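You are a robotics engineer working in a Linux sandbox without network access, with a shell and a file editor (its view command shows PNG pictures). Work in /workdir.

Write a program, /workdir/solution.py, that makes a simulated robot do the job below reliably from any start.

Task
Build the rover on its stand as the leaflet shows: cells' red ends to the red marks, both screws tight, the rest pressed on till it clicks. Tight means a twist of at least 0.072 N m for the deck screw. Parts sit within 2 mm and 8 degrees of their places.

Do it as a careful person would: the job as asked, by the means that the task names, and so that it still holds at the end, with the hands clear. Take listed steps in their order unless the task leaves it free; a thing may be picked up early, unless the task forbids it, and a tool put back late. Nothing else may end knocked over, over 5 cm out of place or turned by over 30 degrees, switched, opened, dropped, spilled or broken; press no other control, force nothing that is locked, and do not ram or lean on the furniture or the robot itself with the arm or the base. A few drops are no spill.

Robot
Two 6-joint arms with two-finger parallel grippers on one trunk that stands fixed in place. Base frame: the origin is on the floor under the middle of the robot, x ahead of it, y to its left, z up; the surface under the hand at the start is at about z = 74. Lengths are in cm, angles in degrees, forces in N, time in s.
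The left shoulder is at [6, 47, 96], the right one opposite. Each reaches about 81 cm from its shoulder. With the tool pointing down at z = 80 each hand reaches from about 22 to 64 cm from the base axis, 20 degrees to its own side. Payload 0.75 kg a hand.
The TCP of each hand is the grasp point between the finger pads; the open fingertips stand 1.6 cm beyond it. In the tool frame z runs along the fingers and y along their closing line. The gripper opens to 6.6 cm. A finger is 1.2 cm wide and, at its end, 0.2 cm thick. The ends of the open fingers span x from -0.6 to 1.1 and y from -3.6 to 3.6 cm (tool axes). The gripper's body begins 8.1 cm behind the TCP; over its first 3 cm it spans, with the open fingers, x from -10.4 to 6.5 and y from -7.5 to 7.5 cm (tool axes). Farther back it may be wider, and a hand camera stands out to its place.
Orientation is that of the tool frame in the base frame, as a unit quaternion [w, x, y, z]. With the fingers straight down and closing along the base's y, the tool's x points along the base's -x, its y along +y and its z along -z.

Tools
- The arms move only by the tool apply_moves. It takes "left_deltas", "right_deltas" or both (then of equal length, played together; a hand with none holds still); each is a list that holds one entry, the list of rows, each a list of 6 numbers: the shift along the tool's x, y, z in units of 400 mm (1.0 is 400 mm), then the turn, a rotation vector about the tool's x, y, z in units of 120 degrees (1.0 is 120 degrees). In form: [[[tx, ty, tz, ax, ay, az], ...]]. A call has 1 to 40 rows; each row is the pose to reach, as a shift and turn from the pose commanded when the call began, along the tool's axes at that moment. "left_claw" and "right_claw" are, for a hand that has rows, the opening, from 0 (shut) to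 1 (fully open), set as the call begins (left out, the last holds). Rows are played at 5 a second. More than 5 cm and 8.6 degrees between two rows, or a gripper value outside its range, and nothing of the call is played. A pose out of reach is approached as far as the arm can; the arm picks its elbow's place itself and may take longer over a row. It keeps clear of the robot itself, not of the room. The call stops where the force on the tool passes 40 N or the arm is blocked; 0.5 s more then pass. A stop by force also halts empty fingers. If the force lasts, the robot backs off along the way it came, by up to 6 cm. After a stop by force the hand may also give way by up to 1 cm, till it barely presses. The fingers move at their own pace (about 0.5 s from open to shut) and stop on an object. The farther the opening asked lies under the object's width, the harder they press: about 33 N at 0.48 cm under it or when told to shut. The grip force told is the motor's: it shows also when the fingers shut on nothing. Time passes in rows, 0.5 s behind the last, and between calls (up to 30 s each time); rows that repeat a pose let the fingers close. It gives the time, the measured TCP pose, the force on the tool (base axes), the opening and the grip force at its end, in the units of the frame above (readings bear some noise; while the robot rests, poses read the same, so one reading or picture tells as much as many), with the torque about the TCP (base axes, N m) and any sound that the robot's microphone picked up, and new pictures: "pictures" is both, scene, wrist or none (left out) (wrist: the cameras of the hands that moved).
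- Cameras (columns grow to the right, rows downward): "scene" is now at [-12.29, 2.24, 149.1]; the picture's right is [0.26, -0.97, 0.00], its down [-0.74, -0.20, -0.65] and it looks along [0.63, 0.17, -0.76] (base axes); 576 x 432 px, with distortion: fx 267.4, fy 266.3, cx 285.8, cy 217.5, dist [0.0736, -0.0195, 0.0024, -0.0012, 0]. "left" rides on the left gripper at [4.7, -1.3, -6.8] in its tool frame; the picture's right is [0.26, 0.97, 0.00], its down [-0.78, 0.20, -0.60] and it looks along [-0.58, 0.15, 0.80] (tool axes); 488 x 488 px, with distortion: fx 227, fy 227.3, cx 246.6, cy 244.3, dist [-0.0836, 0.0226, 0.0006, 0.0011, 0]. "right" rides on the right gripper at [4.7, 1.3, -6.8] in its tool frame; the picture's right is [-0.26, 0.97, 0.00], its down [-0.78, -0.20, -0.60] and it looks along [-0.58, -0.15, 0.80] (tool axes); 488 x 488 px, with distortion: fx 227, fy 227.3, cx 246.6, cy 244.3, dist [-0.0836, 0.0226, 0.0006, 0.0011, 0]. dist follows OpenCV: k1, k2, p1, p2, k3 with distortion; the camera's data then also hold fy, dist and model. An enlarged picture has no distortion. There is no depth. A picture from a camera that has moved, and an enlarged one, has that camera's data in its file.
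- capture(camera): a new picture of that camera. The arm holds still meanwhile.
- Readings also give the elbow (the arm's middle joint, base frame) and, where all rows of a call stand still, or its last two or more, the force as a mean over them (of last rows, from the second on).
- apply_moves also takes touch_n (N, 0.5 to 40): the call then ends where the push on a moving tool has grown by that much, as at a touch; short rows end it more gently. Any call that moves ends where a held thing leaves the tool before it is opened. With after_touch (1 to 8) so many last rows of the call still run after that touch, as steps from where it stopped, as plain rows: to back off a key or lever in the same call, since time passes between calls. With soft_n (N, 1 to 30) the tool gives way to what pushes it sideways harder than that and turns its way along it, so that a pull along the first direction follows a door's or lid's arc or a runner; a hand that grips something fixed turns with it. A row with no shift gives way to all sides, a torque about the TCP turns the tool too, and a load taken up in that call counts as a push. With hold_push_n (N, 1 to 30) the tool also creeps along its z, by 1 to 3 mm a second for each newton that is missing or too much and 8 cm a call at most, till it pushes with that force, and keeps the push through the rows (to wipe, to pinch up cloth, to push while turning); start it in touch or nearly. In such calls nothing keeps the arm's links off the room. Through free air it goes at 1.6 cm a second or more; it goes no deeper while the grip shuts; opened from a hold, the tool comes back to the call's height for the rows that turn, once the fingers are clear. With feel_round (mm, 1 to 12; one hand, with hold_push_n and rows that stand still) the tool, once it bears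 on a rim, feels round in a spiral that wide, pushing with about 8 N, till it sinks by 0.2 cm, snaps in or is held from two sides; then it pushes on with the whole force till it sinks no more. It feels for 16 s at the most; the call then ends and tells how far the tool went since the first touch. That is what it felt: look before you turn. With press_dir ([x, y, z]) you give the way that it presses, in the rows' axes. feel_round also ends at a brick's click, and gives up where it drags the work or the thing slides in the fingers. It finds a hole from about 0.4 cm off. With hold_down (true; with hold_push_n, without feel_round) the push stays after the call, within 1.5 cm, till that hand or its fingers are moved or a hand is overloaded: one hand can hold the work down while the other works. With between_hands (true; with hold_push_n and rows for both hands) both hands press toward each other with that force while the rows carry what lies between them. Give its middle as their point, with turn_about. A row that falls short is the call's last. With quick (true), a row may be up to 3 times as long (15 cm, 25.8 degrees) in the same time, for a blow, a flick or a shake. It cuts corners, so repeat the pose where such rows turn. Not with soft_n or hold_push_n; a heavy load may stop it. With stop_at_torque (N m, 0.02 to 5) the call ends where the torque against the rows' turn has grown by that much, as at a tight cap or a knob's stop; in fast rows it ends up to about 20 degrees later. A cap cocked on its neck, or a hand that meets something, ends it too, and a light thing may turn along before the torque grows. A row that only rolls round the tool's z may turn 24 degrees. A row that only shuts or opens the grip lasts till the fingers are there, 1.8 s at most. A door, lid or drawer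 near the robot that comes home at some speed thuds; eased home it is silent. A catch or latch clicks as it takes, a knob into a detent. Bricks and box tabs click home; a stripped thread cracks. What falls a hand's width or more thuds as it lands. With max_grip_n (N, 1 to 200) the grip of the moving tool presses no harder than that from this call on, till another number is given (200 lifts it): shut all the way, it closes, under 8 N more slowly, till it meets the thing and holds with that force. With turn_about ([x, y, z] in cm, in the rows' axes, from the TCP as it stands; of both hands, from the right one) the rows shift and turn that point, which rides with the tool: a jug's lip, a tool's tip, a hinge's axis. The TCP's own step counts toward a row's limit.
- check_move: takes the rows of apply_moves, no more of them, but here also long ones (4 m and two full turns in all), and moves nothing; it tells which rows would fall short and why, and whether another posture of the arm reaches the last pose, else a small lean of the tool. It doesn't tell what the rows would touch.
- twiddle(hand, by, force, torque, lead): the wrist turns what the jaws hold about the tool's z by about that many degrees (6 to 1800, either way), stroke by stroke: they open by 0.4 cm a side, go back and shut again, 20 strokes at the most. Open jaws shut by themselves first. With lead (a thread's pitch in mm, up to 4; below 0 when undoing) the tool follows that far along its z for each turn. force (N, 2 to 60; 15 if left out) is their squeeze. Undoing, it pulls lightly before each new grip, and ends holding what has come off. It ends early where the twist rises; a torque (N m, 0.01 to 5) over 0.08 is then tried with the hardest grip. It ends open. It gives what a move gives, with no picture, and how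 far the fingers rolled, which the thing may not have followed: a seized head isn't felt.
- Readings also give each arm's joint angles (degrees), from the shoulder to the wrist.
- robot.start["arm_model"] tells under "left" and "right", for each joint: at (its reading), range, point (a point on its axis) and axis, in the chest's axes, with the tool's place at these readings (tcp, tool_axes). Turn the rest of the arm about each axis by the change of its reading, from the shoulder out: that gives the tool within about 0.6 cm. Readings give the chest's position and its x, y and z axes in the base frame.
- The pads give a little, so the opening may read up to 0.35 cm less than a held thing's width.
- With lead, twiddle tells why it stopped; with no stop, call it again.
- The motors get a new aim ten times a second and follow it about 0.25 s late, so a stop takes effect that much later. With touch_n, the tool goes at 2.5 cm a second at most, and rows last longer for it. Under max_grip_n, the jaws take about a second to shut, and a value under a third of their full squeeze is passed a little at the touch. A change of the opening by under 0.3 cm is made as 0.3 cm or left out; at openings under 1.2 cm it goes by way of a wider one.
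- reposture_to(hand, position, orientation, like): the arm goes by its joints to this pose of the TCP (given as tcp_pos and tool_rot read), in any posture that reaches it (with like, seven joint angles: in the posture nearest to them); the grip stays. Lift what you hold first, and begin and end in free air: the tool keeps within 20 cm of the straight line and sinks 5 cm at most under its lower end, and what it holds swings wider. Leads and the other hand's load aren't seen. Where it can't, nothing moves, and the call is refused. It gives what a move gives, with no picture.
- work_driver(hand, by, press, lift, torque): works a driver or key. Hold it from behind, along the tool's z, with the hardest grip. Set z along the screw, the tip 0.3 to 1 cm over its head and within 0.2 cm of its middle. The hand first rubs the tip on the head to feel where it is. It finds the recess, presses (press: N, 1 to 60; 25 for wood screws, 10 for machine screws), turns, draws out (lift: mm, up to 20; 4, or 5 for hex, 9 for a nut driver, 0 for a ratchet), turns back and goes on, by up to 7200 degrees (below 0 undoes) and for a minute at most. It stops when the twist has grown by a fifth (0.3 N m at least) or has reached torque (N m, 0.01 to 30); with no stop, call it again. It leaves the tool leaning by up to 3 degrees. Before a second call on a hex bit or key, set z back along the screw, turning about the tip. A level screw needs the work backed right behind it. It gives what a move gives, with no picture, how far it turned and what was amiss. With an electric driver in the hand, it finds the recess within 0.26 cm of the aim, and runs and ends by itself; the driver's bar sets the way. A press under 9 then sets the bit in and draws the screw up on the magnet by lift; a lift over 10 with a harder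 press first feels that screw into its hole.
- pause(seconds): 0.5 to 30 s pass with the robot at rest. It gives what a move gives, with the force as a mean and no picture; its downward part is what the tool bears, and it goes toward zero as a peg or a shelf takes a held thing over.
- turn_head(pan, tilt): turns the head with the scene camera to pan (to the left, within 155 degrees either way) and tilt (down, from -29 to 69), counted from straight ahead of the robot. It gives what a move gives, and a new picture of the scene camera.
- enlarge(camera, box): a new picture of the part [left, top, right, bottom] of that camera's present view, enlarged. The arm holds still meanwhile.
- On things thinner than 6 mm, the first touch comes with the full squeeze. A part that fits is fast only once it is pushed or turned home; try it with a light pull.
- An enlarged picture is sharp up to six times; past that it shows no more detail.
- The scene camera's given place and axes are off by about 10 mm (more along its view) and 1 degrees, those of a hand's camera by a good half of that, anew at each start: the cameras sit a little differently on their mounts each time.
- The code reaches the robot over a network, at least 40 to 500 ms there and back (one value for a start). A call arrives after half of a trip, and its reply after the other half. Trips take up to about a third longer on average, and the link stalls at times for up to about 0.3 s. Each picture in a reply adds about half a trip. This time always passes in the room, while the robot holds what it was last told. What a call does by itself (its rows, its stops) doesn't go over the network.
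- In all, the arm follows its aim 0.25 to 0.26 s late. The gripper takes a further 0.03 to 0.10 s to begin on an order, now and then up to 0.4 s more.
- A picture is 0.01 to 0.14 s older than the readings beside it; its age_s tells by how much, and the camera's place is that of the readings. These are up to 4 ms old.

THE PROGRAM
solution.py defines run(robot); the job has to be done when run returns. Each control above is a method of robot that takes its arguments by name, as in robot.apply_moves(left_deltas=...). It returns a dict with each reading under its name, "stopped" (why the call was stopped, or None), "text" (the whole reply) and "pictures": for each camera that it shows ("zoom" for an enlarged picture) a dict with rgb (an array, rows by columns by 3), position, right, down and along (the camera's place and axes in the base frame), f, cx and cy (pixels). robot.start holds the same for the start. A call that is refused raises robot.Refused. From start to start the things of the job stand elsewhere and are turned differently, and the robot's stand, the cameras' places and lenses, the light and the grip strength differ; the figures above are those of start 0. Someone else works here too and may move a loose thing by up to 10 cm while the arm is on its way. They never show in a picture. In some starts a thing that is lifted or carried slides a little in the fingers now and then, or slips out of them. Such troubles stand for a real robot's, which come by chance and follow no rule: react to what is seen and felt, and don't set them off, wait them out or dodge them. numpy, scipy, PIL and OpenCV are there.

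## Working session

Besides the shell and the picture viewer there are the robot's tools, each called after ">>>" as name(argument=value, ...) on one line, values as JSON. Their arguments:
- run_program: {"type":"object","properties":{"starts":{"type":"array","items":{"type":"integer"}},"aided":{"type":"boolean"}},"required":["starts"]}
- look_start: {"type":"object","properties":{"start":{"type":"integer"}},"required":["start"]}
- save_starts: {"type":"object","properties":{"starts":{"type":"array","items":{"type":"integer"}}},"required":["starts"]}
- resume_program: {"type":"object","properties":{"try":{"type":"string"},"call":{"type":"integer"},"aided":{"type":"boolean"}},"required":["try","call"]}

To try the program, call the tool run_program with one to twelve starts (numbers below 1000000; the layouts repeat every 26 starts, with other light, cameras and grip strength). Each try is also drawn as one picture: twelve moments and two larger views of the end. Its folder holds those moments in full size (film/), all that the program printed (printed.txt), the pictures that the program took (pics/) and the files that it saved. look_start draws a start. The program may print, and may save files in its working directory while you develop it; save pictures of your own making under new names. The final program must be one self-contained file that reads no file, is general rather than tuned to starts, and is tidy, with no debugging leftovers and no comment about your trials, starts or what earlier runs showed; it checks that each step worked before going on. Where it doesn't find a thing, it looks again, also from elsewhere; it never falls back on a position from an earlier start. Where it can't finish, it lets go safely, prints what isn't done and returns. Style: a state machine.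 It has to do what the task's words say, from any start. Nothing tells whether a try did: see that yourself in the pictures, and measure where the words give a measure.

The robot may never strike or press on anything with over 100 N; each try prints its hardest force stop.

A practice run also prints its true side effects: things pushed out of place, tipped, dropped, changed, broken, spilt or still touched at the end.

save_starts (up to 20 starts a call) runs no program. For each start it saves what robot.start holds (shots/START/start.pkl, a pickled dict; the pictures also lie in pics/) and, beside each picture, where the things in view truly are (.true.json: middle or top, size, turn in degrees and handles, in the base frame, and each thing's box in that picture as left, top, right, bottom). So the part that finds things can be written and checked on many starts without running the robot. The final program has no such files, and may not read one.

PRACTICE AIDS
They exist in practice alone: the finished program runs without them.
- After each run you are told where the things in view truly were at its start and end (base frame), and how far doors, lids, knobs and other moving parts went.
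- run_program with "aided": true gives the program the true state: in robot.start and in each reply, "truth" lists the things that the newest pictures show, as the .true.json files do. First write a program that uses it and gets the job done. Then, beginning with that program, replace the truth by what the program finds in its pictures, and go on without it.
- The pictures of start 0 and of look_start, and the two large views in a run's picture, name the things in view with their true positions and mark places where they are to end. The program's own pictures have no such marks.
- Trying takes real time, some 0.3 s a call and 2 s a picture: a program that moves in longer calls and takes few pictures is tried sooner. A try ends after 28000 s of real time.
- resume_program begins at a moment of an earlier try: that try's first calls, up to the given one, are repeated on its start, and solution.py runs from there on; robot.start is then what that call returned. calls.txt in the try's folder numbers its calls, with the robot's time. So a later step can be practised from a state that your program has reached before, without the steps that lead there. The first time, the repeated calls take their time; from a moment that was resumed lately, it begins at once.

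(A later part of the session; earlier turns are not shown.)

```bash
cd /workdir && cat src/h_job.py
```

```text
# ---------------------------------------------------------------- the job

MEDIUM, CREEP = (1.2, 4.0), (0.3, 2.0)
PUSHES, MOST_FORCE = (8, 13, 16, 20, 24, 27), 32  # N
DRIVING_PUSHES = (4, 8, 12, 12, 12, 12, 15, 15, 15)
STIRS = (0.07, 0.13, 0.19)  # cm
PATIENCE = 10  # failures in a row


class Search:
    """Where, across its way, a fit may really be; every try that catches makes its surroundings less likely."""

    PLACES = np.array(list(itertools.product(np.linspace(-0.4, 0.4, 41), repeat=2)))

    def __init__(self, way, scale=1.0):
        self.across, self.scale = normals(way), scale
        self.chances = (1 + (self.PLACES ** 2).sum(1) / 0.16 ** 2) ** -2

    def best(self):
        return self.scale * self.PLACES[ndimage.gaussian_filter(self.chances.reshape(41, 41), 3).argmax()] @ self.across

    def missed(self, offset):
        self.chances *= 1 - 0.6 * np.exp(-((self.PLACES - self.across @ offset / self.scale) ** 2).sum(1) / 0.16 ** 2)


class Job:
    """A state machine: each state is a method that does one step, checks it, and gives the next state."""

    def __init__(self, robot):
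        self.robot, self.bench, self.todo = robot, Bench(robot), list(SEATS)
        self.arm, self.plan, self.failures, self.shunned = self.bench.arms[0], None, 0, []
        self.last_seen, self.sought, self.undone, self.grip_width = {}, [], [], 0
        self.slack_screws, self.mirages = [], []

    def run(self, state=None):
        state = state or self.survey
        while state:
            try:
                state = state()
            except (Trouble, self.robot.Refused) as trouble:
                print(f"{state.__name__}: {trouble}")
                self.failures += 1
                state = self.recover if self.failures < PATIENCE + 3 else None
        self.undone += ["a screw is not tight"] * len(self.slack_screws)
        for line in self.undone + [f"the {seat.kind} is not fitted" for seat in self.todo]:
            print("Not done:", line)

    def use(self, arm):
        """Makes an arm the one at work; the other is parked."""
        self.bench.park(arm.partner)
        self.arm = arm
        return arm

    def face(self, point, distances):
        """Brings the nearer hand's camera to bear on a point. Gives the arm, or None if neither can do that."""
        bench = self.bench
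        for arm in sorted(bench.arms, key=lambda arm: norm(SHOULDER[arm.hand] - point) + 15 * arm.parked):
            if len(bench.viewpoints(arm, point, distances)):
                bench.go_and_face(self.use(arm), point, distances)
                return arm
        return None

    def lose(self, part):
        self.last_seen[part.kind] = part.centre
        self.bench.loose = [other for other in self.bench.loose if other is not part]

    def survey(self):
        bench = self.bench
        for arm in bench.arms:
            bench.park(arm)
        self.robot.turn_head(pan=0, tilt=52)
        view = bench.overview()
        bench.find_station(view)
        bench.survey(view)
        return self.calibrate

    def calibrate(self):
        """Each arm learns its errors from views of its fingers and of the chassis, then checks the parts on its side."""
        bench = self.bench
        for arm in bench.arms:
            self.use(arm)
            for opening in (FULL_OPENING, 3.5, 2.0):
                arm.set_opening(opening)
                bench.see_fingers(arm)
            arm.set_opening(FULL_OPENING)
            middle = bench.rover[:3, 3]
            bench.go_and_face(arm, middle, (14, 18))
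            postures, visited = bench.viewpoints(arm, middle, (9, 13)), []
            for _ in range(10):
                if bench.see_rover(arm):
                    visited.append(arm.joints)
                if len(visited) == 6:
                    break
                apart = np.linalg.norm(postures[:, None] - np.array(visited + [arm.joints]), axis=2).min(1)
                best = (np.minimum(apart, 80) - 0.2 * np.linalg.norm(postures - arm.joints, axis=1)).argmax()
                bench.go(arm, postures[best])
                postures = np.delete(postures, best, 0)
            if len(visited) < 3:
                raise Trouble(f"the {arm.hand} hand's camera does not show the chassis")
            self.inspect([part for part in bench.loose if (part.centre[1] > 0) == (arm.hand == "left")], arm)
        bench.fixtures[:3], bench.calibrated = bench.body(), True
        return self.choose

    def inspect(self, parts, arm=None):
        """Takes a close look at parts, and strikes off those that aren't there."""
        bench, distances = self.bench, (10, 14, 18)
        while parts := [part for part in parts if not part.inspected and part in bench.loose]:
            part = min(parts, key=lambda part: norm(part.centre - self.arm.tips()[:3, 3]))
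            if arm and len(bench.viewpoints(arm, part.centre, distances)):
                bench.go_and_face(arm, part.centre, distances)
            elif arm or not self.face(part.centre, distances):
                self.lose(part)
                continue
            for other in parts:
                x, y, z = apply(inv(self.arm.eye()), other.centre)
                if other is part or (np.hypot(x, y) < 0.7 * z and z < 24):
                    bench.see_part(self.arm, other, 2.5)
            if not part.inspected:
                self.lose(part)

    def later_obstacles(self, part):
        """What will be on the bench when a part's turn comes."""
        bench, kinds = self.bench, [seat.kind for seat in self.todo]
        earlier = self.todo[:kinds.index(part.kind) + kinds.count(part.kind) - 1]
        gone = [other for other in bench.loose if other.kind in kinds[:kinds.index(part.kind)]]
        return bench.things(gone) + [Thing(seat.kind, bench.rover @ seat.pose) for seat in earlier]

    def choose(self):
        """Decides what comes next: to find a missing part, to shift one that will be hard to get at, or to fit one."""
        if self.arm.load is self.bench.driver:
            return self.drive if self.slack_screws and self.failures not in (4, PATIENCE - 2) else self.return_driver
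        if not self.todo or self.failures >= PATIENCE:
            return self.finish
        bench, seat = self.bench, self.todo[0]
        if self.slack_screws and seat.kind != "screw" and self.failures < PATIENCE - 2:
            return self.take_driver
        self.inspect(bench.loose)
        for kind in (other.kind for other in self.todo):
            if bench.missing(kind) > 0 and (kind == seat.kind or kind not in self.sought):
                self.sought.append(kind)
                return self.hunt
        for part in bench.loose:
            if not part.vetted and part.shifts < 2 and part.kind in (other.kind for other in self.todo):
                cost = pick_cost(bench, part, self.later_obstacles(part))
                if cost > AWKWARD:
                    self.plan = shift_plan(bench, part)
                    if self.plan.cost + 2 < cost:
                        return self.pick
                part.vetted = True
        parts = [part for part in bench.loose if part.kind == seat.kind]
        parts = [part for part in parts if part.perched] or parts
        try:
            self.plan = best_plan(bench, parts, seat, self.shunned)
        except Trouble:
            self.mirages += [parts[0].centre] * (self.failures % 3 > 0)
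            self.lose(parts[0])
            raise
        return self.pick

    def hunt(self):
        """Looks for a missing part: where it was last, then from the head, then all over the table with the hands."""
        bench, kind = self.bench, self.sought[-1]

        def confirmed(candidates):
            for part in candidates:
                if any(norm(part.centre - place) < 1.5 for place in self.mirages):
                    continue
                bench.loose.append(part)
                self.inspect([part])
                if part in bench.loose:
                    return True
            return False

        def scan(place):
            arm = self.face(place, (14, 18))
            if not arm:
                return False
            view = arm.camera.look(arm.eye(), place[None], 11)
            return (confirmed(bench.candidates(view, kind, 2, RESTS[kind], 0.55, arm.fingers()))
                    or confirmed(bench.perched_candidates(view, kind, arm.fingers())))

        def from_the_head():
            for arm in bench.arms:
                bench.park(arm)
            return confirmed(bench.candidates(bench.overview(), kind, 3, RESTS[kind], 0.5))

        last = self.last_seen.get(kind, apply(bench.rover, 10 * EY)) * [1, 1, 0] + (TABLE_TOP + 2) * EZ
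        grid = np.array(list(itertools.product(range(26, 72, 14), range(-63, 64, 14), [TABLE_TOP + 1])), float)
        grid = sorted(grid[bench.inside(grid) > -8], key=lambda place: norm(place - last))
        if scan(last) or from_the_head() or any(map(scan, grid)):
            self.sought = [other for other in self.sought if other != kind]
        elif kind == self.todo[0].kind:
            self.mirages = []
            raise Trouble(f"the {kind} is nowhere to be seen")
        return self.choose

    def touch_table(self, tips):
        """Lowers the fingertips from near a pose onto the table, and learns their height from that."""
        arm = self.arm
        down = shift(0, 0, -over_table(tips, arm.opening)) @ tips
        arm.slide(shift(0, 0, -0.15) @ down, CREEP, free=False)
        arm.push(down, 0 * EZ, -3 * EZ, np.zeros(3), 2)
        note('  touch', over_table(arm.tips(), arm.opening).round(2))
        arm.touches(lambda state: arm.tips(None, state), np.zeros(3), -EZ, over_table(arm.tips(), arm.opening))

    def pick(self):
        bench, plan, arm, part = self.bench, self.plan, self.use(self.plan.arm), self.plan.part
        tips = part.pose @ plan.pick
        self.shunned.append(plan.grasp)
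        bench.go(arm, arm.solve(backed(tips, way_in(tips))), plan.opening)
        part.inspected = False
        for share in (0.35, 0):
            if not bench.see_part(arm, part, 0.8) and not part.inspected:
                raise Trouble(f"the {part.kind} is not where it was")
            tips = part.pose @ plan.pick
            arm.slide(backed(tips, share * way_in(tips)), MEDIUM if share else SLOW)
        if norm((tips - arm.tips())[:3, 3]) > 0.9:
            raise Trouble(f"the hand can't get at the {part.kind}")
        arm.settle(tips, (0.1, 1))
        for _ in range(3 if part.kind == "screw" and not part.perched else 0):
            self.touch_table(tips)
            bench.see_part(arm, part, 0.5)
            tips = part.pose @ plan.pick
            note('  off', (tips - arm.tips())[:3, 3])
            if abs((tips - arm.tips())[:2, 3] @ unit(tips[:2, 0])) < 0.15:
                break
            arm.slide(shift(0, 0, 0.4) @ arm.tips())
            arm.settle(shift(0, 0, 0.15) @ tips)
        part.inspected = False
        arm.set_opening(0)
        if not (-0.4 < arm.opening - plan.width < 0.15 if plan.width else arm.opening > 0.15):
            raise Trouble(f"the grip on the {part.kind} is {arm.opening} cm wide, which doesn't fit")
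        self.shunned.pop()
        arm.carry(part, shift(*(inv(arm.tips()) @ tips)[:3, 3] * [1, 0, 1]) @ inv(plan.grasp))
        self.grip_width = arm.opening
        bench.loose.remove(part)
        arm.slide(shift(0, 0, 2.5) @ arm.tips(), (0.8, 3))
        return self.carry if plan.width else self.set_down

    def see_load(self, view=None):
        """Finds how the part sits in the fingers, where it may have slid."""
        bench, arm = self.bench, self.arm
        if not bench.see_load(arm, view) and not bench.see_load(arm, None, SLID_DOUBTS):
            raise Trouble(f"the {arm.load.kind} can't be made out in the fingers")

    def carry(self):
        """Brings the part over its goal; if the way it is held doesn't allow for that goal, another is planned."""
        bench, arm, seat = self.bench, self.arm, self.todo[0]

        def lead_in():
            return bench.rover[:3, :3] @ seat.way * (seat.stroke + 1.5) if self.plan.direct else -2.5 * EZ

        self.see_load()
        for _ in range(3):
            tips = self.plan.goal @ inv(arm.held())
            if hand_costs(arm, tips, arm.opening + RELEASE_SLACK, bench.things(), lead_in(), HELD_GIVE, RELEASE_SLACK) == np.inf:
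                self.plan = best_plan(bench, [arm.load], seat, self.shunned)
            if not self.plan.direct:
                return self.set_down
            before = arm.held()
            bench.go(arm, arm.solve(backed(self.plan.goal @ inv(before), lead_in())))
            self.see_load()
            if path_lengths(np.array([before, arm.held()]), 0.3, 4)[0] < 1:
                return self.insert
        raise Trouble(f"the {seat.kind} does not stay put in the fingers")

    def release(self, slack):
        """Opens the fingers a little and draws the hand back."""
        arm = self.arm
        arm.relax()
        if arm.shut and arm.opening > 0.2:
            arm.set_opening(arm.opening + slack + 0.1)
        arm.carry(None)
        tips = arm.tips()
        arm.slide(backed(tips, way_in(tips)), MEDIUM)

    def set_down(self):
        """Puts the part down on the table."""
        bench, arm, part, plan = self.bench, self.arm, self.arm.load, self.plan
        bench.go(arm, arm.solve(shift(0, 0, 2.5) @ plan.goal @ inv(arm.held())))
        if plan.width:
            self.see_load()
        arm.slide(shift(0, 0, -0.05) @ plan.goal @ inv(arm.held()), free=False)
        part.pose = laid(part.kind, arm.tips() @ arm.held())
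        part.perched, part.vetted, part.shifts = False, bool(plan.width), part.shifts + (not plan.width)
        bench.loose.append(part)
        self.release(PICK_SLACK)
        bench.see_part(arm, part, 1.5)
        return self.choose

    def look_at_rover(self, arm, points):
        """Finds the rover anew, which may have slid on its stand, in a close view of some points. Gives the view."""
        bench, view = self.bench, arm.camera.look(arm.eye(), points, 2.5)
        arm.shaken(bench.rover[:3, 3])
        if not bench.see_rover(arm, view) and not bench.see_rover(arm):
            raise Trouble("the rover can't be made out")
        view.eye = arm.eye()
        return view

    def land(self, arm, tips, way):
        """Sets shut fingertips on the rover, from a little way off."""
        self.look_at_rover(arm, apply(self.bench.rover, self.bench.built.hull))
        arm.settle(backed(tips, 0.8 * way), (0.1, 1))
        arm.slide(tips, CREEP, free=False)

    def steady(self, tips, place, force):
        """Has the other hand hold the rover down, which would tip on its stand when pressed at a place. True if it does."""
        bench, arm, helper = self.bench, self.arm, self.arm.partner
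        hold, firmness = holding_pose(bench, arm, [arm.tips(), tips], arm.opening + RELEASE_SLACK, place, force)
        note('  hold', round(firmness), firmness and apply(inv(bench.rover), hold[:3, 3]), firmness and round(angle_between(hold[:3, 2], -EZ)))
< truncated lines 313-354 >
... catches, stirs it round; then lifts it, looks and tries again.

        Yields the pose meant for the fingertips whenever the load seems to have gone in."""
        arm, kind = self.arm, self.arm.load.kind
        middle = arm.load.shape.bounds.mean((0, 1)) * (kind != "driver")

        def tips(short):
            return shift(*aside - way * short) @ goal @ inv(arm.held())

        def carried(state):
            return arm.tips(None, state) @ arm.held(state)

        def offset():
            return apply(carried(arm.state), middle) - apply(goal, middle)

        def gap():
            return -offset() @ way * ("snap" not in arm.heard)

        def advance(short):
            arm.slide(tips(short), CREEP, free=False)
            if not short and kind != "screw":
                arm.push(tips(0), way * 0, way * 3, apply(arm.held(), middle), 2)
            report(self, round(short, 2), goal)

        stages = [(stroke - past, stroke - past + lag) for past, lag in ((0.45, 0.25), (1.2, 0.5)) if stroke > past + 0.1]
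        stages.append((0, max(0.25, 0.12 * stroke)))
        for attempt in range(tries):
            aside, stirs = search.best(), [] if kind in ("screw", "driver") else list(STIRS)
            search.missed(aside)
            arm.slide(tips(stroke + 0.35))
            look(attempt > 0)
            arm.settle(tips(stroke + 0.3), (0.045, 0.5))
            report(self, f'aim {(100 * self.bench.rover[:3, :3].T @ aside).round().astype(int)}', goal)
            for short, caught in stages:
                advance(short)
                while (before := gap()) > caught and stirs:
                    radius = stirs.pop(0)
                    arm.stir(tips(before), apply(arm.held(), middle), radius * normals(way), 10 * radius * way, 3 * way)
                    report(self, f'stir{radius}', goal)
                    if gap() < before - 0.15:
                        aside = offset() - way * (offset() @ way)
                        advance(short)
                if gap() > caught:
                    break
            else:
                yield tips(0)
            left = gap()
            arm.relax()
            if abs(left - stroke) < 0.3:
                arm.touches(carried, middle, way, left - stroke)
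            arm.slide(shift(*way * (gap() - stroke - 0.4)) @ arm.tips())

    def insert(self):
        """Brings the part into its seat, presses it home if it is one that clicks, and lets go."""
        bench, arm, part, seat, goal = self.bench, self.arm, self.arm.load, self.todo[0], self.plan.goal
        way, spot = bench.rover[:3, :3] @ seat.way, seat.spots[0]

        def look(after_catch):
            view = self.look_at_rover(arm, apply(goal, part.shape.hull))
            if after_catch:
                self.see_load(view if part.shape.radius > 2 else None)

        self.look_at_rover(arm, apply(bench.rover, bench.built.hull))
        firm = not seat.tips_rover or self.steady(goal @ inv(arm.held()), apply(goal, spot), seat.burden)
        arm.heard = ""
        for tips in self.lower(goal, way, seat.stroke, look, Search(way), 8):
            if not (seat.clicks and firm) or self.press(tips, apply(arm.held(), spot), 0.2):
                break
        else:
            self.shunned.append(inv(arm.held()))
            self.plan = Shift(bench, part, arm)
            raise Trouble(f"the {part.kind} does not go into its place")
        part.pose, part.perched = bench.rover @ seat.pose, True
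        bench.loose.append(part)
        self.release(RELEASE_SLACK)
        return self.check

    def check(self):
        """Looks whether the part that was put in is in its place."""
        bench, arm, seat, part = self.bench, self.arm, self.todo[0], self.plan.part
        goal, clicked = bench.rover @ seat.pose, "snap" in arm.heard
        view = self.look_at_rover(arm, apply(goal, part.shape.hull))
        fit = locate(view, part.shape, [goal], 0.7, (0.15, 0.15, 0.15, 3, 3, 3), bench.hiding(arm) + drawn(bench.things([part])))
        note('  check', clicked, fit and (round(fit.score, 2), log6(inv(goal) @ fit.pose)))
        if not clicked and (not fit or fit.score < 0.45 or path_lengths(np.array([goal, fit.pose]), 0.45, 8)[0] > 1):
            part.inspected = False
            raise Trouble(f"the {part.kind} is not in its place")
        return self.poke if seat.clicks and not clicked else self.advance

    def poke(self):
        """Presses the part home with shut fingertips."""
        bench, seat = self.bench, self.todo[0]
        way = bench.rover[:3, :3] @ seat.way
        for spot in apply(bench.rover @ seat.pose, seat.spots[1:] if len(seat.spots) > 1 else seat.spots):
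            self.ease_off()
            arm, tips = poking_pose(bench, seat, spot)
            if arm:
                bench.go(self.use(arm), arm.solve(backed(tips, 2 * way)), 0)
                if seat.tips_rover:
                    self.steady(tips, spot, seat.burden)
                arm.heard = ""
                self.land(arm, tips, way)
                self.poking = tips
                self.press(tips, np.zeros(3))
                arm.relax()
                arm.slide(backed(tips, 2.5 * way), MEDIUM)
                if "snap" in arm.heard:
                    return self.advance
        self.undone.append(f"the {seat.kind} has not clicked")
        return self.advance

    def advance(self):
        seat = self.todo.pop(0)
        self.bench.loose.remove(self.plan.part)
        self.bench.add_to_rover(Thing(seat.kind, self.bench.rover @ seat.pose))
        self.slack_screws += self.bench.fitted[-1:] if seat.kind == "screw" else []
        self.failures, self.shunned = 0, []
        self.ease_off()
        return self.choose

    def take_driver(self):
        """Takes the driver out of its holder."""
        bench, driver = self.bench, self.bench.driver
        arm = self.face(driver.centre, (16, 20))
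        if not arm or not bench.see_part(arm, driver, 2.5):
            raise Trouble("the driver is not where it was")
        bench.see_part(arm, bench.holder, 1.0)
        arm, grasp = driver_grasp(bench, [screw.pose[:3, 3] for screw in self.slack_screws])
        tips = driver.pose @ grasp
        bench.go(self.use(arm), arm.solve(backed(tips, 2 * way_in(tips))), FULL_OPENING)
        for share in (1, 0):
            if not bench.see_part(arm, driver, 1.0):
                raise Trouble("the driver is not where it was")
            bench.see_part(arm, bench.holder, 1.0)
            tips = driver.pose @ grasp
            arm.slide(backed(tips, share * way_in(tips)), MEDIUM)
        arm.settle(tips, (0.1, 1))
        arm.set_opening(0)
        if abs(arm.opening - DRIVER_WIDTH) > 0.4:
            raise Trouble(f"the grip on the driver is {arm.opening} cm wide, which doesn't fit")
        arm.carry(driver, inv(grasp))
        arm.weight, self.grip_width = DRIVER_WEIGHT, arm.opening
        bench.fixtures.remove(driver)
        arm.slide(shift(0, 0, DRIVER_LIFT) @ arm.tips(), (0.8, 3))
        return self.choose

    def see_driver(self):
        """Finds how the driver sits in the fingers."""
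        self.see_load()
        self.arm.carry(self.arm.load, self.arm.held(), GRIP_DOUBTS)
        self.bench.see_bit(self.arm)

    def watch_bit(self, head):
        """Has the other hand's camera look at the bit, which is over a screw's head, from two sides."""
        bench, arm, helper = self.bench, self.arm, self.arm.partner
        postures = bench.viewpoints(helper, head, (5, 8, 11), (20, 40, 55, 70))
        sights, seen_from = unit((helper.tips(postures) @ helper.mount)[:, :3, 3] - head), []
        costs = 3 * ramp(sights[:, 2] - 0.6) + 0.3 * bench.random.random(len(postures))
        for _ in range(min(4, len(postures))):
            alike = sum(abs(unit(sights[:, :2]) @ side) for side in seen_from)
            best = (costs + 2 * alike + np.linalg.norm(postures - helper.joints, axis=1) / 300).argmin()
            costs += np.exp(-np.linalg.norm(sights - sights[best], axis=1) / 0.2)
            bench.go(helper, postures[best])
            view = helper.camera.look(helper.eye(), np.array([head, head + 4 * EZ]), 3.5)
            helper.shaken(bench.rover[:3, 3])
            if bench.see_rover(helper) and bench.see_rover(helper, view):
                view.eye = helper.eye()
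                seen_from += [unit(sights[best, :2])] if bench.watch_bit(arm, view) else []
                note('  bit', len(seen_from), bench.rover[:3, :3].T @ ((arm.tips() @ arm.held())[:3, 3] - head), sights[best])
            if len(seen_from) == 2:
                break

    def draw_bit(self, rise):
        """Draws the bit up out of a screw's head; while it is wedged there, wriggles it under a light pull."""
        arm, start = self.arm, self.arm.tips()
        arm.relax()
        for radius in 2 * STIRS:
            arm.stir(shift(0, 0, 0.2) @ start, arm.held()[:3, 3], radius * normals(EZ), 8 * radius * EZ, 5 * EZ)
            note('  draw', radius, (arm.tips() - start)[:3, 3], arm.force)
            if (arm.tips() - start)[2, 3] > 0.3:
                break
        arm.slide(shift(0, 0, rise) @ start, free=False)
        note('  drawn', rise, (arm.tips() - start)[:3, 3], arm.force)

    def drive(self):
        """Sets the bit in a screw's head and presses, which starts the driver, till its clutch clicks."""
        bench, arm, screw = self.bench, self.arm, self.slack_screws[0]
        head = apply(screw.pose, 0.41 * EZ)
        self.see_driver()
        goal, cost = driving_pose(bench, arm, inv(arm.held()), head)
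        if cost == np.inf:
            self.failures += 1
            return self.return_driver

        def tips(height):
            return shift(*aside + height * EZ) @ goal @ inv(arm.held())

        def height():
            return (arm.tips() @ arm.held())[2, 3] - head[2]

        aside = bench.random.normal(0, 0.04 * self.failures, 3) * [1, 1, 0]
        bench.go(arm, arm.solve(tips(1.3)))
        arm.shaken(bench.rover[:3, 3])
        bench.see_rover(arm)
        self.see_driver()
        arm.settle(tips(1.0), (0.15, 0.7))
        self.watch_bit(head)
        self.steady(tips(-0.9), head, -15 * EZ)
        arm.settle(tips(0.35), (0.05, 0.5))
        arm.heard = ""
        arm.slide(tips(-0.2), CREEP, free=False)
        for before, force in zip((0,) + DRIVING_PUSHES, DRIVING_PUSHES):
            clicked = "click" in arm.heard
            arm.push(tips(np.clip(height(), -1.0, 0)), -before * EZ, -force * EZ, arm.held()[:3, 3])
            report(self, force, goal)
            if clicked:
                break
        tight = "click" in arm.heard and height() < -0.1
        self.draw_bit(1.3 - height())
        self.ease_off()
        if not tight:
            raise Trouble("the driver has not tightened the screw")
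        screw.pose = shift(0, 0, -SCREW_RISE) @ screw.pose
        self.slack_screws.pop(0)
        self.failures = 0
        return self.choose

    def return_driver(self):
        """Stands the driver back in its holder."""
        bench, arm, driver, holder = self.bench, self.arm, self.bench.driver, self.bench.holder
        depth = holder.shape.high[2] - IN_HOLDER[2, 3]

        def look(_=None):
            self.see_driver()
            bench.see_part(arm, holder, 1.0)
            goal[:3, 3] = (holder.pose @ IN_HOLDER)[:3, 3]

        goal = driver.pose.copy()
        self.see_driver()
        bench.go(arm, arm.solve(shift(0, 0, depth + 1.5) @ goal @ inv(arm.held())))
        look()
        if next(self.lower(goal, -EZ, depth, look, Search(-EZ, 2.5), 10), None) is None:
            raise Trouble("the driver does not go into its holder")
        arm.weight = 0.0
        self.release(FULL_OPENING)
        bench.fixtures.append(driver)
        if not bench.see_part(arm, driver, 1.0):
            self.undone.append("the driver does not seem to stand in its holder")
        return self.choose

    def recover(self):
        """Gets the arms into a known state, clear of things."""
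        bench, arm = self.bench, self.arm
        for some in bench.arms:
            if some is arm or not some.in_step:
                with contextlib.suppress(self.robot.Refused):
                    some.renew_aim()
        if arm.load and arm.opening < max(self.grip_width - 0.6, 0.12):
            arm.load.pose = arm.tips() @ arm.held()
            self.lose(arm.load)
            arm.carry(None)
        if arm.load and bench.room(arm, arm.joints) < 0.5:
            arm.slide(shift(0, 0, 2) @ arm.tips())
        elif not arm.load and bench.fitted and bench.room(arm, arm.joints) < 1.5:
            self.release(PICK_SLACK)
        self.ease_off()
        if bench.askew is not None and self.failures < PATIENCE:
            return self.reseat
        if arm.load and arm.load is not bench.driver:
            if self.plan.width and self.failures % 2 and self.failures < PATIENCE:
                return self.carry
            self.plan = Shift(bench, arm.load, arm)
            if self.plan.cost < np.inf:
                return self.set_down
            raise Trouble(f"there is no place to put the {arm.load.kind} down")
        return self.choose if bench.calibrated or self.failures >= PATIENCE else self.survey

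    def reseat(self):
        """Drags the rover off the fence of its stand, on which it has come to ride."""
        bench, tipped, self.bench.askew = self.bench, self.bench.askew, None
        downhill, spots = unit(tipped[:3, 2] * [1, 1, 0]), apply(tipped @ inv(bench.rover), holding_spots(bench))
        if self.arm.load:
            bench.go(self.arm, self.arm.solve(shift(0, 0, 4) @ self.arm.tips()))
        else:
            bench.park(self.arm)
        things = bench.things() + obstacles(self.arm, self.arm.joints) * bool(self.arm.load)
        _, arm, tips, _ = pressing_pose([arm for arm in bench.arms if not arm.load], holding_spots(bench),
                                        (spots.mean(0) - spots) @ downhill, -EZ, things)
        if not arm:
            raise Trouble("there is no way to set the rover straight")
        tips = shift(*apply(tipped @ inv(bench.rover), tips[:3, 3]) - tips[:3, 3]) @ tips
        bench.go(arm, arm.solve(backed(tips, -2 * EZ)), 0)
        arm.settle(backed(tips, -0.8 * EZ), (0.1, 1))
        arm.slide(tips, CREEP, free=False)
        arm.push(tips, 0 * EZ, -5 * EZ, np.zeros(3))
        for distance in (0.3, 0.6):
            arm.push(shift(*distance * downhill) @ tips, -5 * EZ, 2 * downhill - 5 * EZ, np.zeros(3))
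            note('  drag', (arm.tips() - tips)[:3, 3], downhill, apply(inv(bench.rover), tips[:3, 3]))
        arm.relax()
        arm.slide(shift(0, 0, 2) @ arm.tips(), MEDIUM)
        self.look_at_rover(arm, apply(bench.rover, bench.built.hull))
        return self.recover

    def finish(self):
        for arm in self.bench.arms:
            self.bench.park(arm)


def run(robot):
    Job(robot).run()
```

>>> run_program(starts=[0,1,2,3])

```text
start 0: the program ran to its end; ended at 3249 s after 1424 calls; force stops 0; side effects: none; picture: runs/041_start0/film.png
truly, at the start (base frame, cm): gear motor middle [32.2, 27.4, 75.1], turned -171.0 degrees; gear motor middle [39.6, 2.3, 75.1], turned 159.0 degrees; battery cell middle [41.0, 26.0, 74.9], turned -168.0 degrees; battery cell middle [50.4, 44.7, 74.9], turned 89.0 degrees; rover deck middle [43.3, -8.3, 76.0], turned -85.0 degrees; motor clip middle [28.3, 0.4, 74.6], turned 22.0 degrees; motor clip middle [51.9, 8.1, 74.6], turned -146.0 degrees; front bumper middle [44.9, 46.8, 74.8], turned -106.0 degrees; deck screw middle [22.5, -2.2, 74.3], turned -131.0 degrees; deck screw middle [28.7, -6.8, 74.3], turned -122.0 degrees; rover controller middle [44.0, 36.2, 74.8], turned -58.0 degrees; motor shield middle [61.7, 41.8, 74.9], turned -172.0 degrees; sonar sensor middle [51.5, 15.6, 74.7], turned 140.0 degrees; lamp dome middle [52.3, -22.1, 74.6], turned 103.0 degrees; lamp dome middle [56.0, -12.6, 74.6], turned 141.0 degrees; rover antenna middle [36.9, 51.7, 74.8], turned -56.0 degrees
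truly, at the end (base frame, cm): gear motor middle [41.5, 18.2, 77.9], turned 179.0 degrees; gear motor middle [41.3, 9.5, 77.9], turned 179.0 degrees; battery cell middle [33.4, 14.1, 77.7], turned -91.0 degrees; battery cell middle [36.4, 14.0, 77.7], turned 89.0 degrees; rover deck middle [37.7, 13.9, 80.8], turned -91.0 degrees; motor clip middle [39.6, 10.3, 78.2], turned 89.0 degrees; motor clip middle [39.7, 17.5, 78.2], turned 89.0 degrees; front bumper middle [30.6, 14.1, 77.6], turned -91.0 degrees; deck screw middle [44.1, 12.7, 80.3], turned 54.0 degrees; rover controller middle [38.3, 13.9, 81.6], turned -91.0 degrees; motor shield middle [38.0, 13.9, 82.7], turned -91.0 degrees; sonar sensor middle [32.4, 14.0, 82.4], turned -91.0 degrees; lamp dome middle [34.3, 12.0, 81.8], turned -88.0 degrees; rover antenna middle [42.5, 13.9, 83.8], turned -1.0 degrees; rover wheel middle [43.3, 7.6, 77.8], turned -2.0 degrees; rover wheel middle [43.6, 20.1, 77.8], turned -2.0 degrees
carry: the screw can't be made out in the fingers
carry: the screw can't be made out in the fingers
check: the screw is not in its place
insert: the rover sits askew on its stand
pick: the grip on the screw is 0.45 cm wide, which doesn't fit
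insert: the antenna does not go into its place
insert: the right arm did not get where it was sent

start 1: the program ran to its end; ended at 2469 s after 1139 calls; force stops 1, the hardest at 49 N; side effects: none; picture: runs/041_start1/film.png
truly, at the start (base frame, cm): gear motor middle [42.9, 7.2, 75.1], turned 180.0 degrees; gear motor middle [42.9, -19.2, 75.1], turned 180.0 degrees; battery cell middle [49.7, 15.2, 74.9], turned 76.0 degrees; battery cell middle [38.5, 2.5, 74.9], turned -10.0 degrees; rover deck middle [40.0, -30.5, 75.7], turned -86.0 degrees; motor clip middle [39.2, 24.5, 74.6], turned 27.0 degrees; motor clip middle [65.1, -34.2, 74.6], turned -132.0 degrees; front bumper middle [59.1, 13.8, 74.8], turned -174.0 degrees; deck screw middle [38.0, -17.8, 74.3], turned -51.0 degrees; deck screw middle [58.1, -10.5, 74.3], turned 23.0 degrees; rover controller middle [43.4, 32.3, 74.8], turned -165.0 degrees; motor shield middle [62.4, 21.8, 74.9], turned -99.0 degrees; sonar sensor middle [60.2, 30.2, 74.7], turned 34.0 degrees; lamp dome middle [49.6, -22.3, 74.6], turned 150.0 degrees; lamp dome middle [60.9, -4.4, 74.6], turned 162.0 degrees; rover antenna middle [45.3, 2.5, 74.6], turned 33.0 degrees
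truly, at the end (base frame, cm): gear motor middle [51.4, -1.9, 77.9], turned 179.0 degrees; gear motor middle [51.3, -10.4, 77.9], turned 179.0 degrees; battery cell middle [43.2, -5.9, 77.7], turned -91.0 degrees; battery cell middle [46.4, -6.0, 77.7], turned 89.0 degrees; rover deck middle [47.7, -6.1, 80.8], turned -91.0 degrees; motor clip middle [49.6, -2.5, 78.2], turned 89.0 degrees; motor clip middle [49.5, -9.7, 78.2], turned 89.0 degrees; front bumper middle [40.5, -5.9, 77.6], turned -91.0 degrees; rover controller middle [48.3, -6.1, 81.6], turned -91.0 degrees; motor shield middle [48.0, -6.1, 82.7], turned -91.0 degrees; sonar sensor middle [42.4, -6.0, 82.4], turned -91.0 degrees; lamp dome middle [49.6, -22.3, 74.6], turned 150.0 degrees; lamp dome middle [67.2, -2.1, 74.6], turned -173.0 degrees; rover antenna middle [52.5, -6.2, 83.8], turned -177.0 degrees; rover wheel middle [56.6, 6.7, 77.0], turned 180.0 degrees; rover wheel middle [56.8, -18.7, 77.0], turned 180.0 degrees
pick: the grip on the red dome is 0.0 cm wide, which doesn't fit
carry: the screw can't be made out in the fingers
carry: the screw can't be made out in the fingers
check: the screw is not in its place
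choose: there is no way to bring the red dome to its place
choose: there is no way to bring the red dome to its place
hunt: the red dome is nowhere to be seen
choose: there is no way to bring the red dome to its place
choose: there is no way to bring the red dome to its place
pick: the right arm can't reach
pick: the grip on the red dome is 0.0 cm wide, which doesn't fit
pick: the right arm was stopped: stopped in row 8 (right hand): the fo
pick: the red dome is not where it was
pick: the grip on the red dome is 0.0 cm wide, which doesn't fit

start 2: the program ran to its end; ended at 4845 s after 2436 calls; force stops 1, the hardest at 40 N; side effects: none; picture: runs/041_start2/film.png
truly, at the start (base frame, cm): gear motor middle [49.7, 15.5, 75.1], turned -153.0 degrees; gear motor middle [43.5, -8.4, 75.1], turned -170.0 degrees; battery cell middle [41.6, 21.2, 74.9], turned 0.0 degrees; battery cell middle [51.6, 34.2, 74.9], turned -129.0 degrees; rover deck middle [42.0, -16.9, 76.0], turned -94.0 degrees; motor clip middle [34.1, 2.1, 74.6], turned -39.0 degrees; motor clip middle [60.3, 0.5, 74.6], turned 22.0 degrees; front bumper middle [51.6, 41.2, 74.8], turned 173.0 degrees; deck screw middle [34.3, -34.0, 74.3], turned -167.0 degrees; rover controller middle [60.6, 27.1, 74.8], turned -88.0 degrees; motor shield middle [35.6, 32.7, 74.9], turned 78.0 degrees; sonar sensor middle [59.9, 10.8, 74.7], turned 52.0 degrees; lamp dome middle [72.4, -28.6, 74.6], turned 104.0 degrees; lamp dome middle [36.1, 7.2, 74.6], turned 12.0 degrees; rover antenna middle [35.4, 41.5, 74.8], turned -34.0 degrees; rover wheel middle [58.7, 19.1, 77.0], turned -178.0 degrees
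truly, at the end (base frame, cm): gear motor middle [51.5, 7.5, 78.8], turned 179.0 degrees; gear motor middle [51.3, -0.5, 77.9], turned 179.0 degrees; battery cell middle [43.2, 4.0, 77.7], turned -91.0 degrees; battery cell middle [46.3, 4.0, 77.7], turned 89.0 degrees; rover deck middle [47.7, 3.9, 80.8], turned -91.0 degrees; motor clip middle [49.7, 6.9, 78.5], turned 89.0 degrees; motor clip middle [49.5, 0.3, 78.2], turned 89.0 degrees; front bumper middle [40.5, 4.1, 77.7], turned -91.0 degrees; rover controller middle [48.3, 3.9, 81.6], turned -91.0 degrees; motor shield middle [48.0, 3.9, 82.7], turned -91.0 degrees; sonar sensor middle [42.4, 4.0, 82.4], turned -90.0 degrees; lamp dome middle [44.2, 2.0, 81.8], turned -47.0 degrees; rover antenna middle [52.5, 3.9, 83.8], turned 86.0 degrees; rover wheel middle [52.5, 12.4, 75.2], turned -118.0 degrees; rover wheel middle [53.3, -2.4, 77.8], turned 178.0 degrees; electric cross screwdriver middle [52.4, -29.5, 89.9], turned -77.0 degrees
pick: the motor is not where it was
insert: the bumper does not go into its place
check: the bumper is not in its place
insert: the right arm was stopped: stopped in row 2 (right hand): the 
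recover: the left arm did not get where it was sent
check: the screw is not in its place
insert: the rover can't be made out
insert: the rover can't be made out
insert: the rover can't be made out
insert: the rover sits askew on its stand
reseat: the rover sits askew on its stand
reseat: the rover sits askew on its stand
pick: the left arm can't reach
pick: the left arm can't reach
check: the wheel is not in its place
check: the wheel is not in its place
check: the wheel is not in its place
check: the wheel is not in its place
check: the wheel is not in its place
check: the wheel is not in its place
check: the wheel is not in its place
check: the wheel is not in its place
Not done: the bumper has not clicked

start 3: the program ran to its end; ended at 1755 s after 668 calls; force stops 2, the hardest at 46 N; side effects: none; picture: runs/041_start3/film.png
truly, at the start (base frame, cm): gear motor middle [35.0, -3.4, 75.1], turned 161.0 degrees; gear motor middle [35.8, -15.5, 75.1], turned -177.0 degrees; battery cell middle [35.3, 15.3, 74.9], turned -166.0 degrees; battery cell middle [63.8, 29.5, 74.9], turned 37.0 degrees; rover deck middle [48.9, -27.1, 75.7], turned -90.0 degrees; motor clip middle [54.9, 25.3, 74.6], turned -140.0 degrees; motor clip middle [44.9, -18.6, 74.6], turned 54.0 degrees; front bumper middle [54.4, 16.6, 74.8], turned 31.0 degrees; deck screw middle [35.3, -32.8, 74.4], turned -46.0 degrees; deck screw middle [31.1, -21.3, 74.3], turned -120.0 degrees; rover controller middle [36.6, 28.5, 74.8], turned 150.0 degrees; motor shield middle [48.0, 31.0, 74.9], turned -137.0 degrees; sonar sensor middle [64.9, 16.5, 74.7], turned 67.0 degrees; lamp dome middle [51.6, -14.9, 74.6], turned -34.0 degrees; lamp dome middle [47.8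, -37.7, 74.6], turned 23.0 degrees; rover antenna middle [61.5, 1.4, 74.8], turned -41.0 degrees
truly, at the end (base frame, cm): gear motor middle [51.6, -1.7, 78.4], turned -179.0 degrees; gear motor middle [51.7, -10.2, 78.1], turned -179.0 degrees; battery cell middle [46.6, -6.0, 77.9], turned 91.0 degrees; battery cell middle [43.6, -6.0, 77.9], turned -89.0 degrees; rover deck middle [48.9, -27.1, 75.7], turned -90.0 degrees; motor clip middle [49.8, -2.4, 78.6], turned 91.0 degrees; motor clip middle [49.9, -9.6, 78.4], turned 91.0 degrees; front bumper middle [41.2, 6.4, 74.8], turned -150.0 degrees; deck screw middle [35.3, -32.8, 74.4], turned -46.0 degrees; deck screw middle [31.1, -21.3, 74.3], turned -120.0 degrees; rover controller middle [36.6, 28.5, 74.8], turned 150.0 degrees; motor shield middle [48.0, 31.0, 74.9], turned -137.0 degrees; sonar sensor middle [64.9, 16.5, 74.7], turned 67.0 degrees; lamp dome middle [51.6, -14.9, 74.6], turned -34.0 degrees; lamp dome middle [47.8, -37.7, 74.6], turned 23.0 degrees; rover antenna middle [28.7, -6.0, 74.3], turned -42.0 degrees
pick: the antenna is not where it was
pick: the motor is not where it was
check: the bumper is not in its place
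check: the bumper is not in its place
pick: the grip on the bumper is 0.43 cm wide, which doesn't fit
pick: the grip on the bumper is 0.0 cm wide, which doesn't fit
insert: the rover sits askew on its stand
poke: the right arm was stopped: stopped in row 2 (right hand): the fo
recover: the left arm did not get where it was sent
pick: the grip on the bumper is 0.74 cm wide, which doesn't fit
poke: the right arm was stopped: stopped in row 2 (right hand): the fo
insert: the rover sits askew on its stand
```

```bash
cd /workdir && sed -n 310,358p src/h_job.py; cat dev/hook.py
```

```text
        bench, arm, helper = self.bench, self.arm, self.arm.partner
        hold, firmness = holding_pose(bench, arm, [arm.tips(), tips], arm.opening + RELEASE_SLACK, place, force)
        note('  hold', round(firmness), firmness and apply(inv(bench.rover), hold[:3, 3]), firmness and round(angle_between(hold[:3, 2], -EZ)))
        if hold is None or self.failures >= 6:
            return False
        bench.go(helper, helper.solve(backed(hold, -2 * EZ)), 0)
        self.land(helper, hold, -EZ)
        helper.push(hold, 0 * EZ, -firmness * EZ, np.zeros(3))
        return True

    def ease_off(self):
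        """Takes the hand away that held the rover down."""
        bench, helper = self.bench, self.arm.partner
        if not helper.parked and bench.room(helper, helper.joints) < 1:
            helper.relax()
            helper.slide(shift(0, 0, 2) @ helper.tips(), MEDIUM)
        bench.park(helper)

    def press(self, tips, point, play=np.inf):
        """Pushes harder and harder on a point of the fingertips' frame, and rocks the part, till there is a click.

        False if a light push leaves the point farther from its place than some play."""
        arm, seat, rover = self.arm, self.todo[0], self.bench.rover[:3, :3]
        thrust, pivot, before = rover @ seat.thrust, apply(tips, point), PUSHES[0]
        sizes = abs(seat.pose[:3, :3]) @ (SHAPES[seat.kind].high - SHAPES[seat.kind].low)
        rocks = [sign * axis * np.clip(14 / (sizes @ other), 1.3, 3.5)
                 for axis, other in itertools.permutations(np.eye(3)[seat.way == 0]) for sign in (-1, 1)]
        arm.push(tips, 0 * thrust, before * thrust, point)
        report(self, before)
        start = apply(arm.tips(), point)
        if "snap" not in arm.heard and (pivot - start) @ rover @ seat.way > play:
            return False
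        for force in PUSHES[1:]:
            for rock in [0 * EZ] + (rocks + [0 * EZ] if force > PUSHES[1] else []):
                gone = norm(apply(arm.tips(), point) - start)
                if "snap" in arm.heard or gone > 0.55 or (force > before and norm(arm.force) > MOST_FORCE):
                    return True
                arm.push(nudged(tips, pivot, np.r_[0, 0, 0, rover @ rock]), thrust * before, thrust * force, point,
                         4 if force > before else 2)
                before = force
                if "snap" in arm.heard or not rock.any(): report(self, force)
        return True

    def lower(self, goal, way, stroke, look, search, tries):
        """Lowers the load along a way into a fit. Where it catches, stirs it round; then lifts it, looks and tries again.

        Yields the pose meant for the fingertips whenever the load seems to have gone in."""
        arm, kind = self.arm, self.arm.load.kind
        middle = arm.load.shape.bounds.mean((0, 1)) * (kind != "driver")
# ---- development only
import pickle,time,os,traceback,re
np.set_printoptions(suppress=True,precision=2,linewidth=200)
os.makedirs('o',exist_ok=True); NOTE=open('notes.txt','w'); T0=time.time(); NPIC=[0]; NOW=[0.]; CALLS=[0]
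def note(*a): print(*a,file=NOTE,flush=True)
def show(v,g=.8): return np.ascontiguousarray((np.clip(v.image/1.15,0,1)**g*255).astype(np.uint8)[...,::-1])
def keep(v): return dict(image=v.image.astype(np.float16),focal=v.focal,centre=v.centre,eye=v.eye.copy())
def name_of(shape): return next((k for k,s in SHAPES.items() if s is shape),'fingers' if len(shape.planes)==2 else 'built')
_locate=locate; QUIET=[True]
def locate(view,shape,guesses,reach,spread,others=(),tries=3,sampled=False):
    t0=time.time(); f=_locate(view,shape,guesses,reach,spread,others,tries,sampled)
    if view.size.max()<1000 and not QUIET[0]:
        NPIC[0]+=1; n=NPIC[0]; im=show(view); t=f.pose if f else guesses[0]
        view.cover(others); s=Sketch(view,shape,t,500)
        for u in s.at: cv2.circle(im,tuple(np.round(u*8).astype(int)),5,(255,0,255),-1,cv2.LINE_AA,3)
        txt=f'{n} {name_of(shape)} {f.score if f else -1:.2f}'; cv2.putText(im,txt,(3,20),0,.7,(255,0,0),2); cv2.imwrite(f'o/{n:04d}.jpg',im)
        note('   #'+txt,f'sh{f.share if f else 0:.2f}',step_to(guesses[0],t,shape.centre),f'n{len(guesses)} r{reach:.1f} {time.time()-t0:.1f}s')
        pickle.dump(dict(jpg=cv2.imencode('.jpg',(np.clip(view.image/1.5,0,1)*255).astype(np.uint8),[1,97])[1],focal=view.focal,centre=view.centre,eye=view.eye,shape=name_of(shape),
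            guesses=np.array(guesses),reach=reach,spread=spread,pose=t,others=[(name_of(s),p) for s,p in others],opening=[a.opening for a in JOB[0].bench.arms],done=len(JOB[0].bench.fitted),rover=JOB[0].bench.rover),open(f'o/{n:04d}.pkl','wb'))
    return f
_read=Arm.read; LAST={}
def read(self,reply): NOW[0]=reply['time_s']; LAST.clear(); LAST.update(reply); _read(self,reply)
Arm.read=read
JOB=[None]
def traced(name):
    f=getattr(Job,name)
    @functools.wraps(f)
    def g(self,*a):
        if name=='choose': checkpoint(self)
        JOB[0]=self; QUIET[0]=name=='survey'; p=self.plan
        note(f'{name} t{NOW[0]:.0f} w{time.time()-T0:.0f}',self.todo[0].kind if self.todo else '',*([p.arm.hand,f'cost {p.cost:.1f} direct {p.direct} {p.part.kind} tilt {angle_between((p.part.pose@p.pick)[:3,2],-EZ):.0f}>{angle_between((p.goal@p.grasp)[:3,2],-EZ):.0f} w{p.width} at',p.part.centre.round()] if name=='pick' else []))
        try: return f(self,*a)
        except Exception as e:
            note('  !!',repr(e))
            if not isinstance(e,Trouble): traceback.print_exc()
            raise
    setattr(Job,name,g)
for _n in 'survey calibrate choose hunt pick carry set_down insert check poke take_driver drive return_driver recover reseat finish'.split():
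    if hasattr(Job,_n): traced(_n)
def report(job,force,goal=None):
    b,p=job.bench,job.plan; a=job.arm; R=b.rover; goal=p.goal if goal is None else goal; sh=SHAPES['bit' if a.load is b.driver else p.part.kind]; F=np.array(LAST[a.hand+'_wrist_force']); text=a.heard
    loc=lambda t,g:np.r_[R[:3,:3].T@step_to(g,t,sh.centre)[:3],R[:3,:3].T@step_to(g,t,sh.centre)[3:]]; I=lambda v:v.round().astype(int)
    if not a.load: note(f' P {force}',I(100*R[:3,:3].T@(a.tips()-job.poking)[:3,3]),'F',I(F),text); return
    t=a.tips()@a.held(); m=loc(t,goal); note(f' R {force}: m',I(m[:3]*100),f'{norm(m[3:]):.1f}','F',I(F),text,f'#{NPIC[0]}')
SEEN=[0,'feel',26]
_play=Arm.play; TQ=open('torque.txt','w')
def play(self,aims,opening=None,**o):
    t=_play(self,aims,opening,**o); h=self.hand
    print(HANDS.index(h),*np.r_[inverse(h,self.aim),self.joints,LAST[h+'_wrist_force'],LAST[h+'_torque']].round(3),file=TQ,flush=True); return t
Arm.play=play

import sys,types,glob,io
def brief(t): return ' | '.join(l for l in t.split('\n') if l and not re.match('(left|right)_|chest|head |time_s|(left|right) joints allow|stops so far',l))
class Proxy:
    def __init__(s,r): s.r=r; s.start=r.start; s.Refused=r.Refused
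    def __getattr__(s,n):
        f=getattr(s.r,n)
        def g(**k):
            CALLS[0]+=1; r=f(**k)
            if 'time_s' in r: NOW[0]=r['time_s']
            t=brief(r.get('text',''))
            if t and n!='enlarge': note('   >',CALLS[0],n,t[:400])
            return r
        return g
ROBOT=[None]
class Pk(pickle.Pickler):
    def persistent_id(s,o):
        if isinstance(o,Proxy): return ('robot',0)
        if isinstance(o,type) and globals().get(o.__name__) is o and o.__module__==__name__: return ('class',o.__name__)
        if isinstance(o,Shape): return next((('shape',k) for k,v in SHAPES.items() if v is o),None)
        if isinstance(o,Seat): return ('seat',SEATS.index(o))
        if isinstance(o,Plan): return ('none',0)
class Up(pickle.Unpickler):
    def persistent_load(s,p): return {'robot':lambda k:ROBOT[0],'class':lambda k:globals()[k],'shape':lambda k:SHAPES[k],'seat':lambda k:SEATS[k],'none':lambda k:None}[p[0]](p[1])
def checkpoint(job):
    with open(f'ck_{NOW[0]:.1f}.pkl','wb') as f: Pk(f).dump((job,CALLS[0],NOW[0],[a.reading for a in job.bench.arms]))
    note('CK call',CALLS[0])
def start_number():
    m=re.search(r'start(\d+)',os.getcwd()); return int(m.group(1)) if m else -1
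def get_job(robot):
    "a fresh job, or the one saved at the moment that is resumed"
    ROBOT[0]=Proxy(robot)
    if robot.start['time_s']<1: return Job(ROBOT[0]),False
    fs=sorted(glob.glob(f'/workdir/runs/*_start{start_number()}*/ck_*.pkl'),key=lambda f:abs(float(f.split('ck_')[1][:-4])-robot.start['time_s']))
    job,CALLS[0],NOW[0],_=Up(open(fs[0],'rb')).load(); note('resumed',fs[0],robot.start['time_s'],[a.reading[:3,3]-robot.start.get(a.hand+'_tcp_pos',0) for a in job.bench.arms])
    for k,v in Job(Fresh(job)).__dict__.items(): job.__dict__.setdefault(k,v)
    for t in job.bench.things(): t.__dict__.setdefault('vetted',False); t.__dict__.setdefault('shifts',0)
    job.bench.arms[1].partner,job.bench.arms[0].partner=job.bench.arms; job.bench.fixtures[:3]=job.bench.body()
    for a in job.bench.arms: a.heard=''; a.force=np.zeros(3)
    if job.bench.driver.pose[2,3]>76 and job.bench.driver in job.bench.fixtures: job.bench.driver.pose=job.bench.holder.pose@IN_HOLDER
    job.bench.calibrated=True; job.bench.__dict__.setdefault("askew",None)
    if job.bench.fixtures[0].margin<3: job.bench.fixtures[:3]=job.bench.body()
    JOB[0]=job; return job,True
class Fresh:
    def __init__(s,job): s.start=pickle.load(open('/workdir/shots/0/start.pkl','rb'))
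def run(robot):
    job,resumed=get_job(robot); job.run(job.choose if resumed else None)
_print=print
def print(*a,**k):
    if k: return _print(*a,**k)
    if str(a[0]).startswith('Not done') and 'not fitted' in str(a[1]): return
    _print(str(a[0])[:70],*a[1:])
def snap(job,name,pts,margin=1.5,arm=None):
    a=arm or job.arm; v=a.camera.look(a.eye(),np.array(pts),margin); cv2.imwrite(name+'.jpg',show(v)); pickle.dump(keep(v),open(name+'.pkl','wb')); return v
```

```bash
cd /workdir; for s in 0 1 2 3; do echo "== $s"; grep -n '!!\|pop\|crack\|thud' runs/041_start$s/notes.txt | cut -c1-170; done
```

```text
== 0
286:  !! Trouble("the screw can't be made out in the fingers")
293:  !! Trouble("the screw can't be made out in the fingers")
349:  !! Trouble('the screw is not in its place')
364:  !! Trouble('the rover sits askew on its stand')
537:  !! Trouble("the grip on the screw is 0.45 cm wide, which doesn't fit")
792:  !! Trouble('the antenna does not go into its place')
888:  !! Trouble('the right arm did not get where it was sent')
== 1
45:  !! Trouble("the grip on the red dome is 0.0 cm wide, which doesn't fit")
323:  !! Trouble("the screw can't be made out in the fingers")
330:  !! Trouble("the screw can't be made out in the fingers")
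365:  !! Trouble('the screw is not in its place')
647:  !! Trouble('there is no way to bring the red dome to its place')
656:  !! Trouble('there is no way to bring the red dome to its place')
687:  !! Trouble('the red dome is nowhere to be seen')
696:  !! Trouble('there is no way to bring the red dome to its place')
705:  !! Trouble('there is no way to bring the red dome to its place')
743:  !! Trouble("the right arm can't reach")
750:  !! Trouble("the grip on the red dome is 0.0 cm wide, which doesn't fit")
759:  !! Trouble('the right arm was stopped: stopped in row 8 (right hand): the force on the tool passed its limit at 49 N (the readings are from after the stop); the com
765:  !! Trouble('the red dome is not where it was')
773:  !! Trouble("the grip on the red dome is 0.0 cm wide, which doesn't fit")
== 2
96:  !! Trouble('the motor is not where it was')
311:  !! Trouble('the bumper does not go into its place')
344:  !! Trouble('the bumper is not in its place')
374:  !! Trouble('the right arm was stopped: stopped in row 2 (right hand): the force on the tool passed its limit at 40 N (the readings are from after the stop); the com
376:  !! Trouble('the left arm did not get where it was sent')
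507:  !! Trouble('the screw is not in its place')
545:  !! Trouble("the rover can't be made out")
827:  !! Trouble("the rover can't be made out")
839:  !! Trouble("the rover can't be made out")
916:  !! Trouble('the rover sits askew on its stand')
923:  !! Trouble('the rover sits askew on its stand')
930:  !! Trouble('the rover sits askew on its stand')
1268:  !! Trouble("the left arm can't reach")
1275:  !! Trouble("the left arm can't reach")
1296:   > 2061 apply_moves heard: pop
1302:  !! Trouble('the wheel is not in its place')
1330:  !! Trouble('the wheel is not in its place')
1374:  !! Trouble('the wheel is not in its place')
1419:  !! Trouble('the wheel is not in its place')
1464:  !! Trouble('the wheel is not in its place')
1510:  !! Trouble('the wheel is not in its place')
1555:  !! Trouble('the wheel is not in its place')
1599:  !! Trouble('the wheel is not in its place')
== 3
45:  !! Trouble('the antenna is not where it was')
82:  !! Trouble('the motor is not where it was')
224:  !! Trouble('the bumper is not in its place')
253:  !! Trouble('the bumper is not in its place')
261:  !! Trouble("the grip on the bumper is 0.43 cm wide, which doesn't fit")
270:  !! Trouble("the grip on the bumper is 0.0 cm wide, which doesn't fit")
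288:  !! Trouble('the rover sits askew on its stand')
329:  !! Trouble('the right arm was stopped: stopped in row 2 (right hand): the force on the tool passed its limit at 41 N (the readings are from after the stop); the com
331:  !! Trouble('the left arm did not get where it was sent')
339:  !! Trouble("the grip on the bumper is 0.74 cm wide, which doesn't fit")
374:  !! Trouble('the right arm was stopped: stopped in row 2 (right hand): the force on the tool passed its limit at 46 N (the readings are from after the stop); the com
389:  !! Trouble('the rover sits askew on its stand')
```

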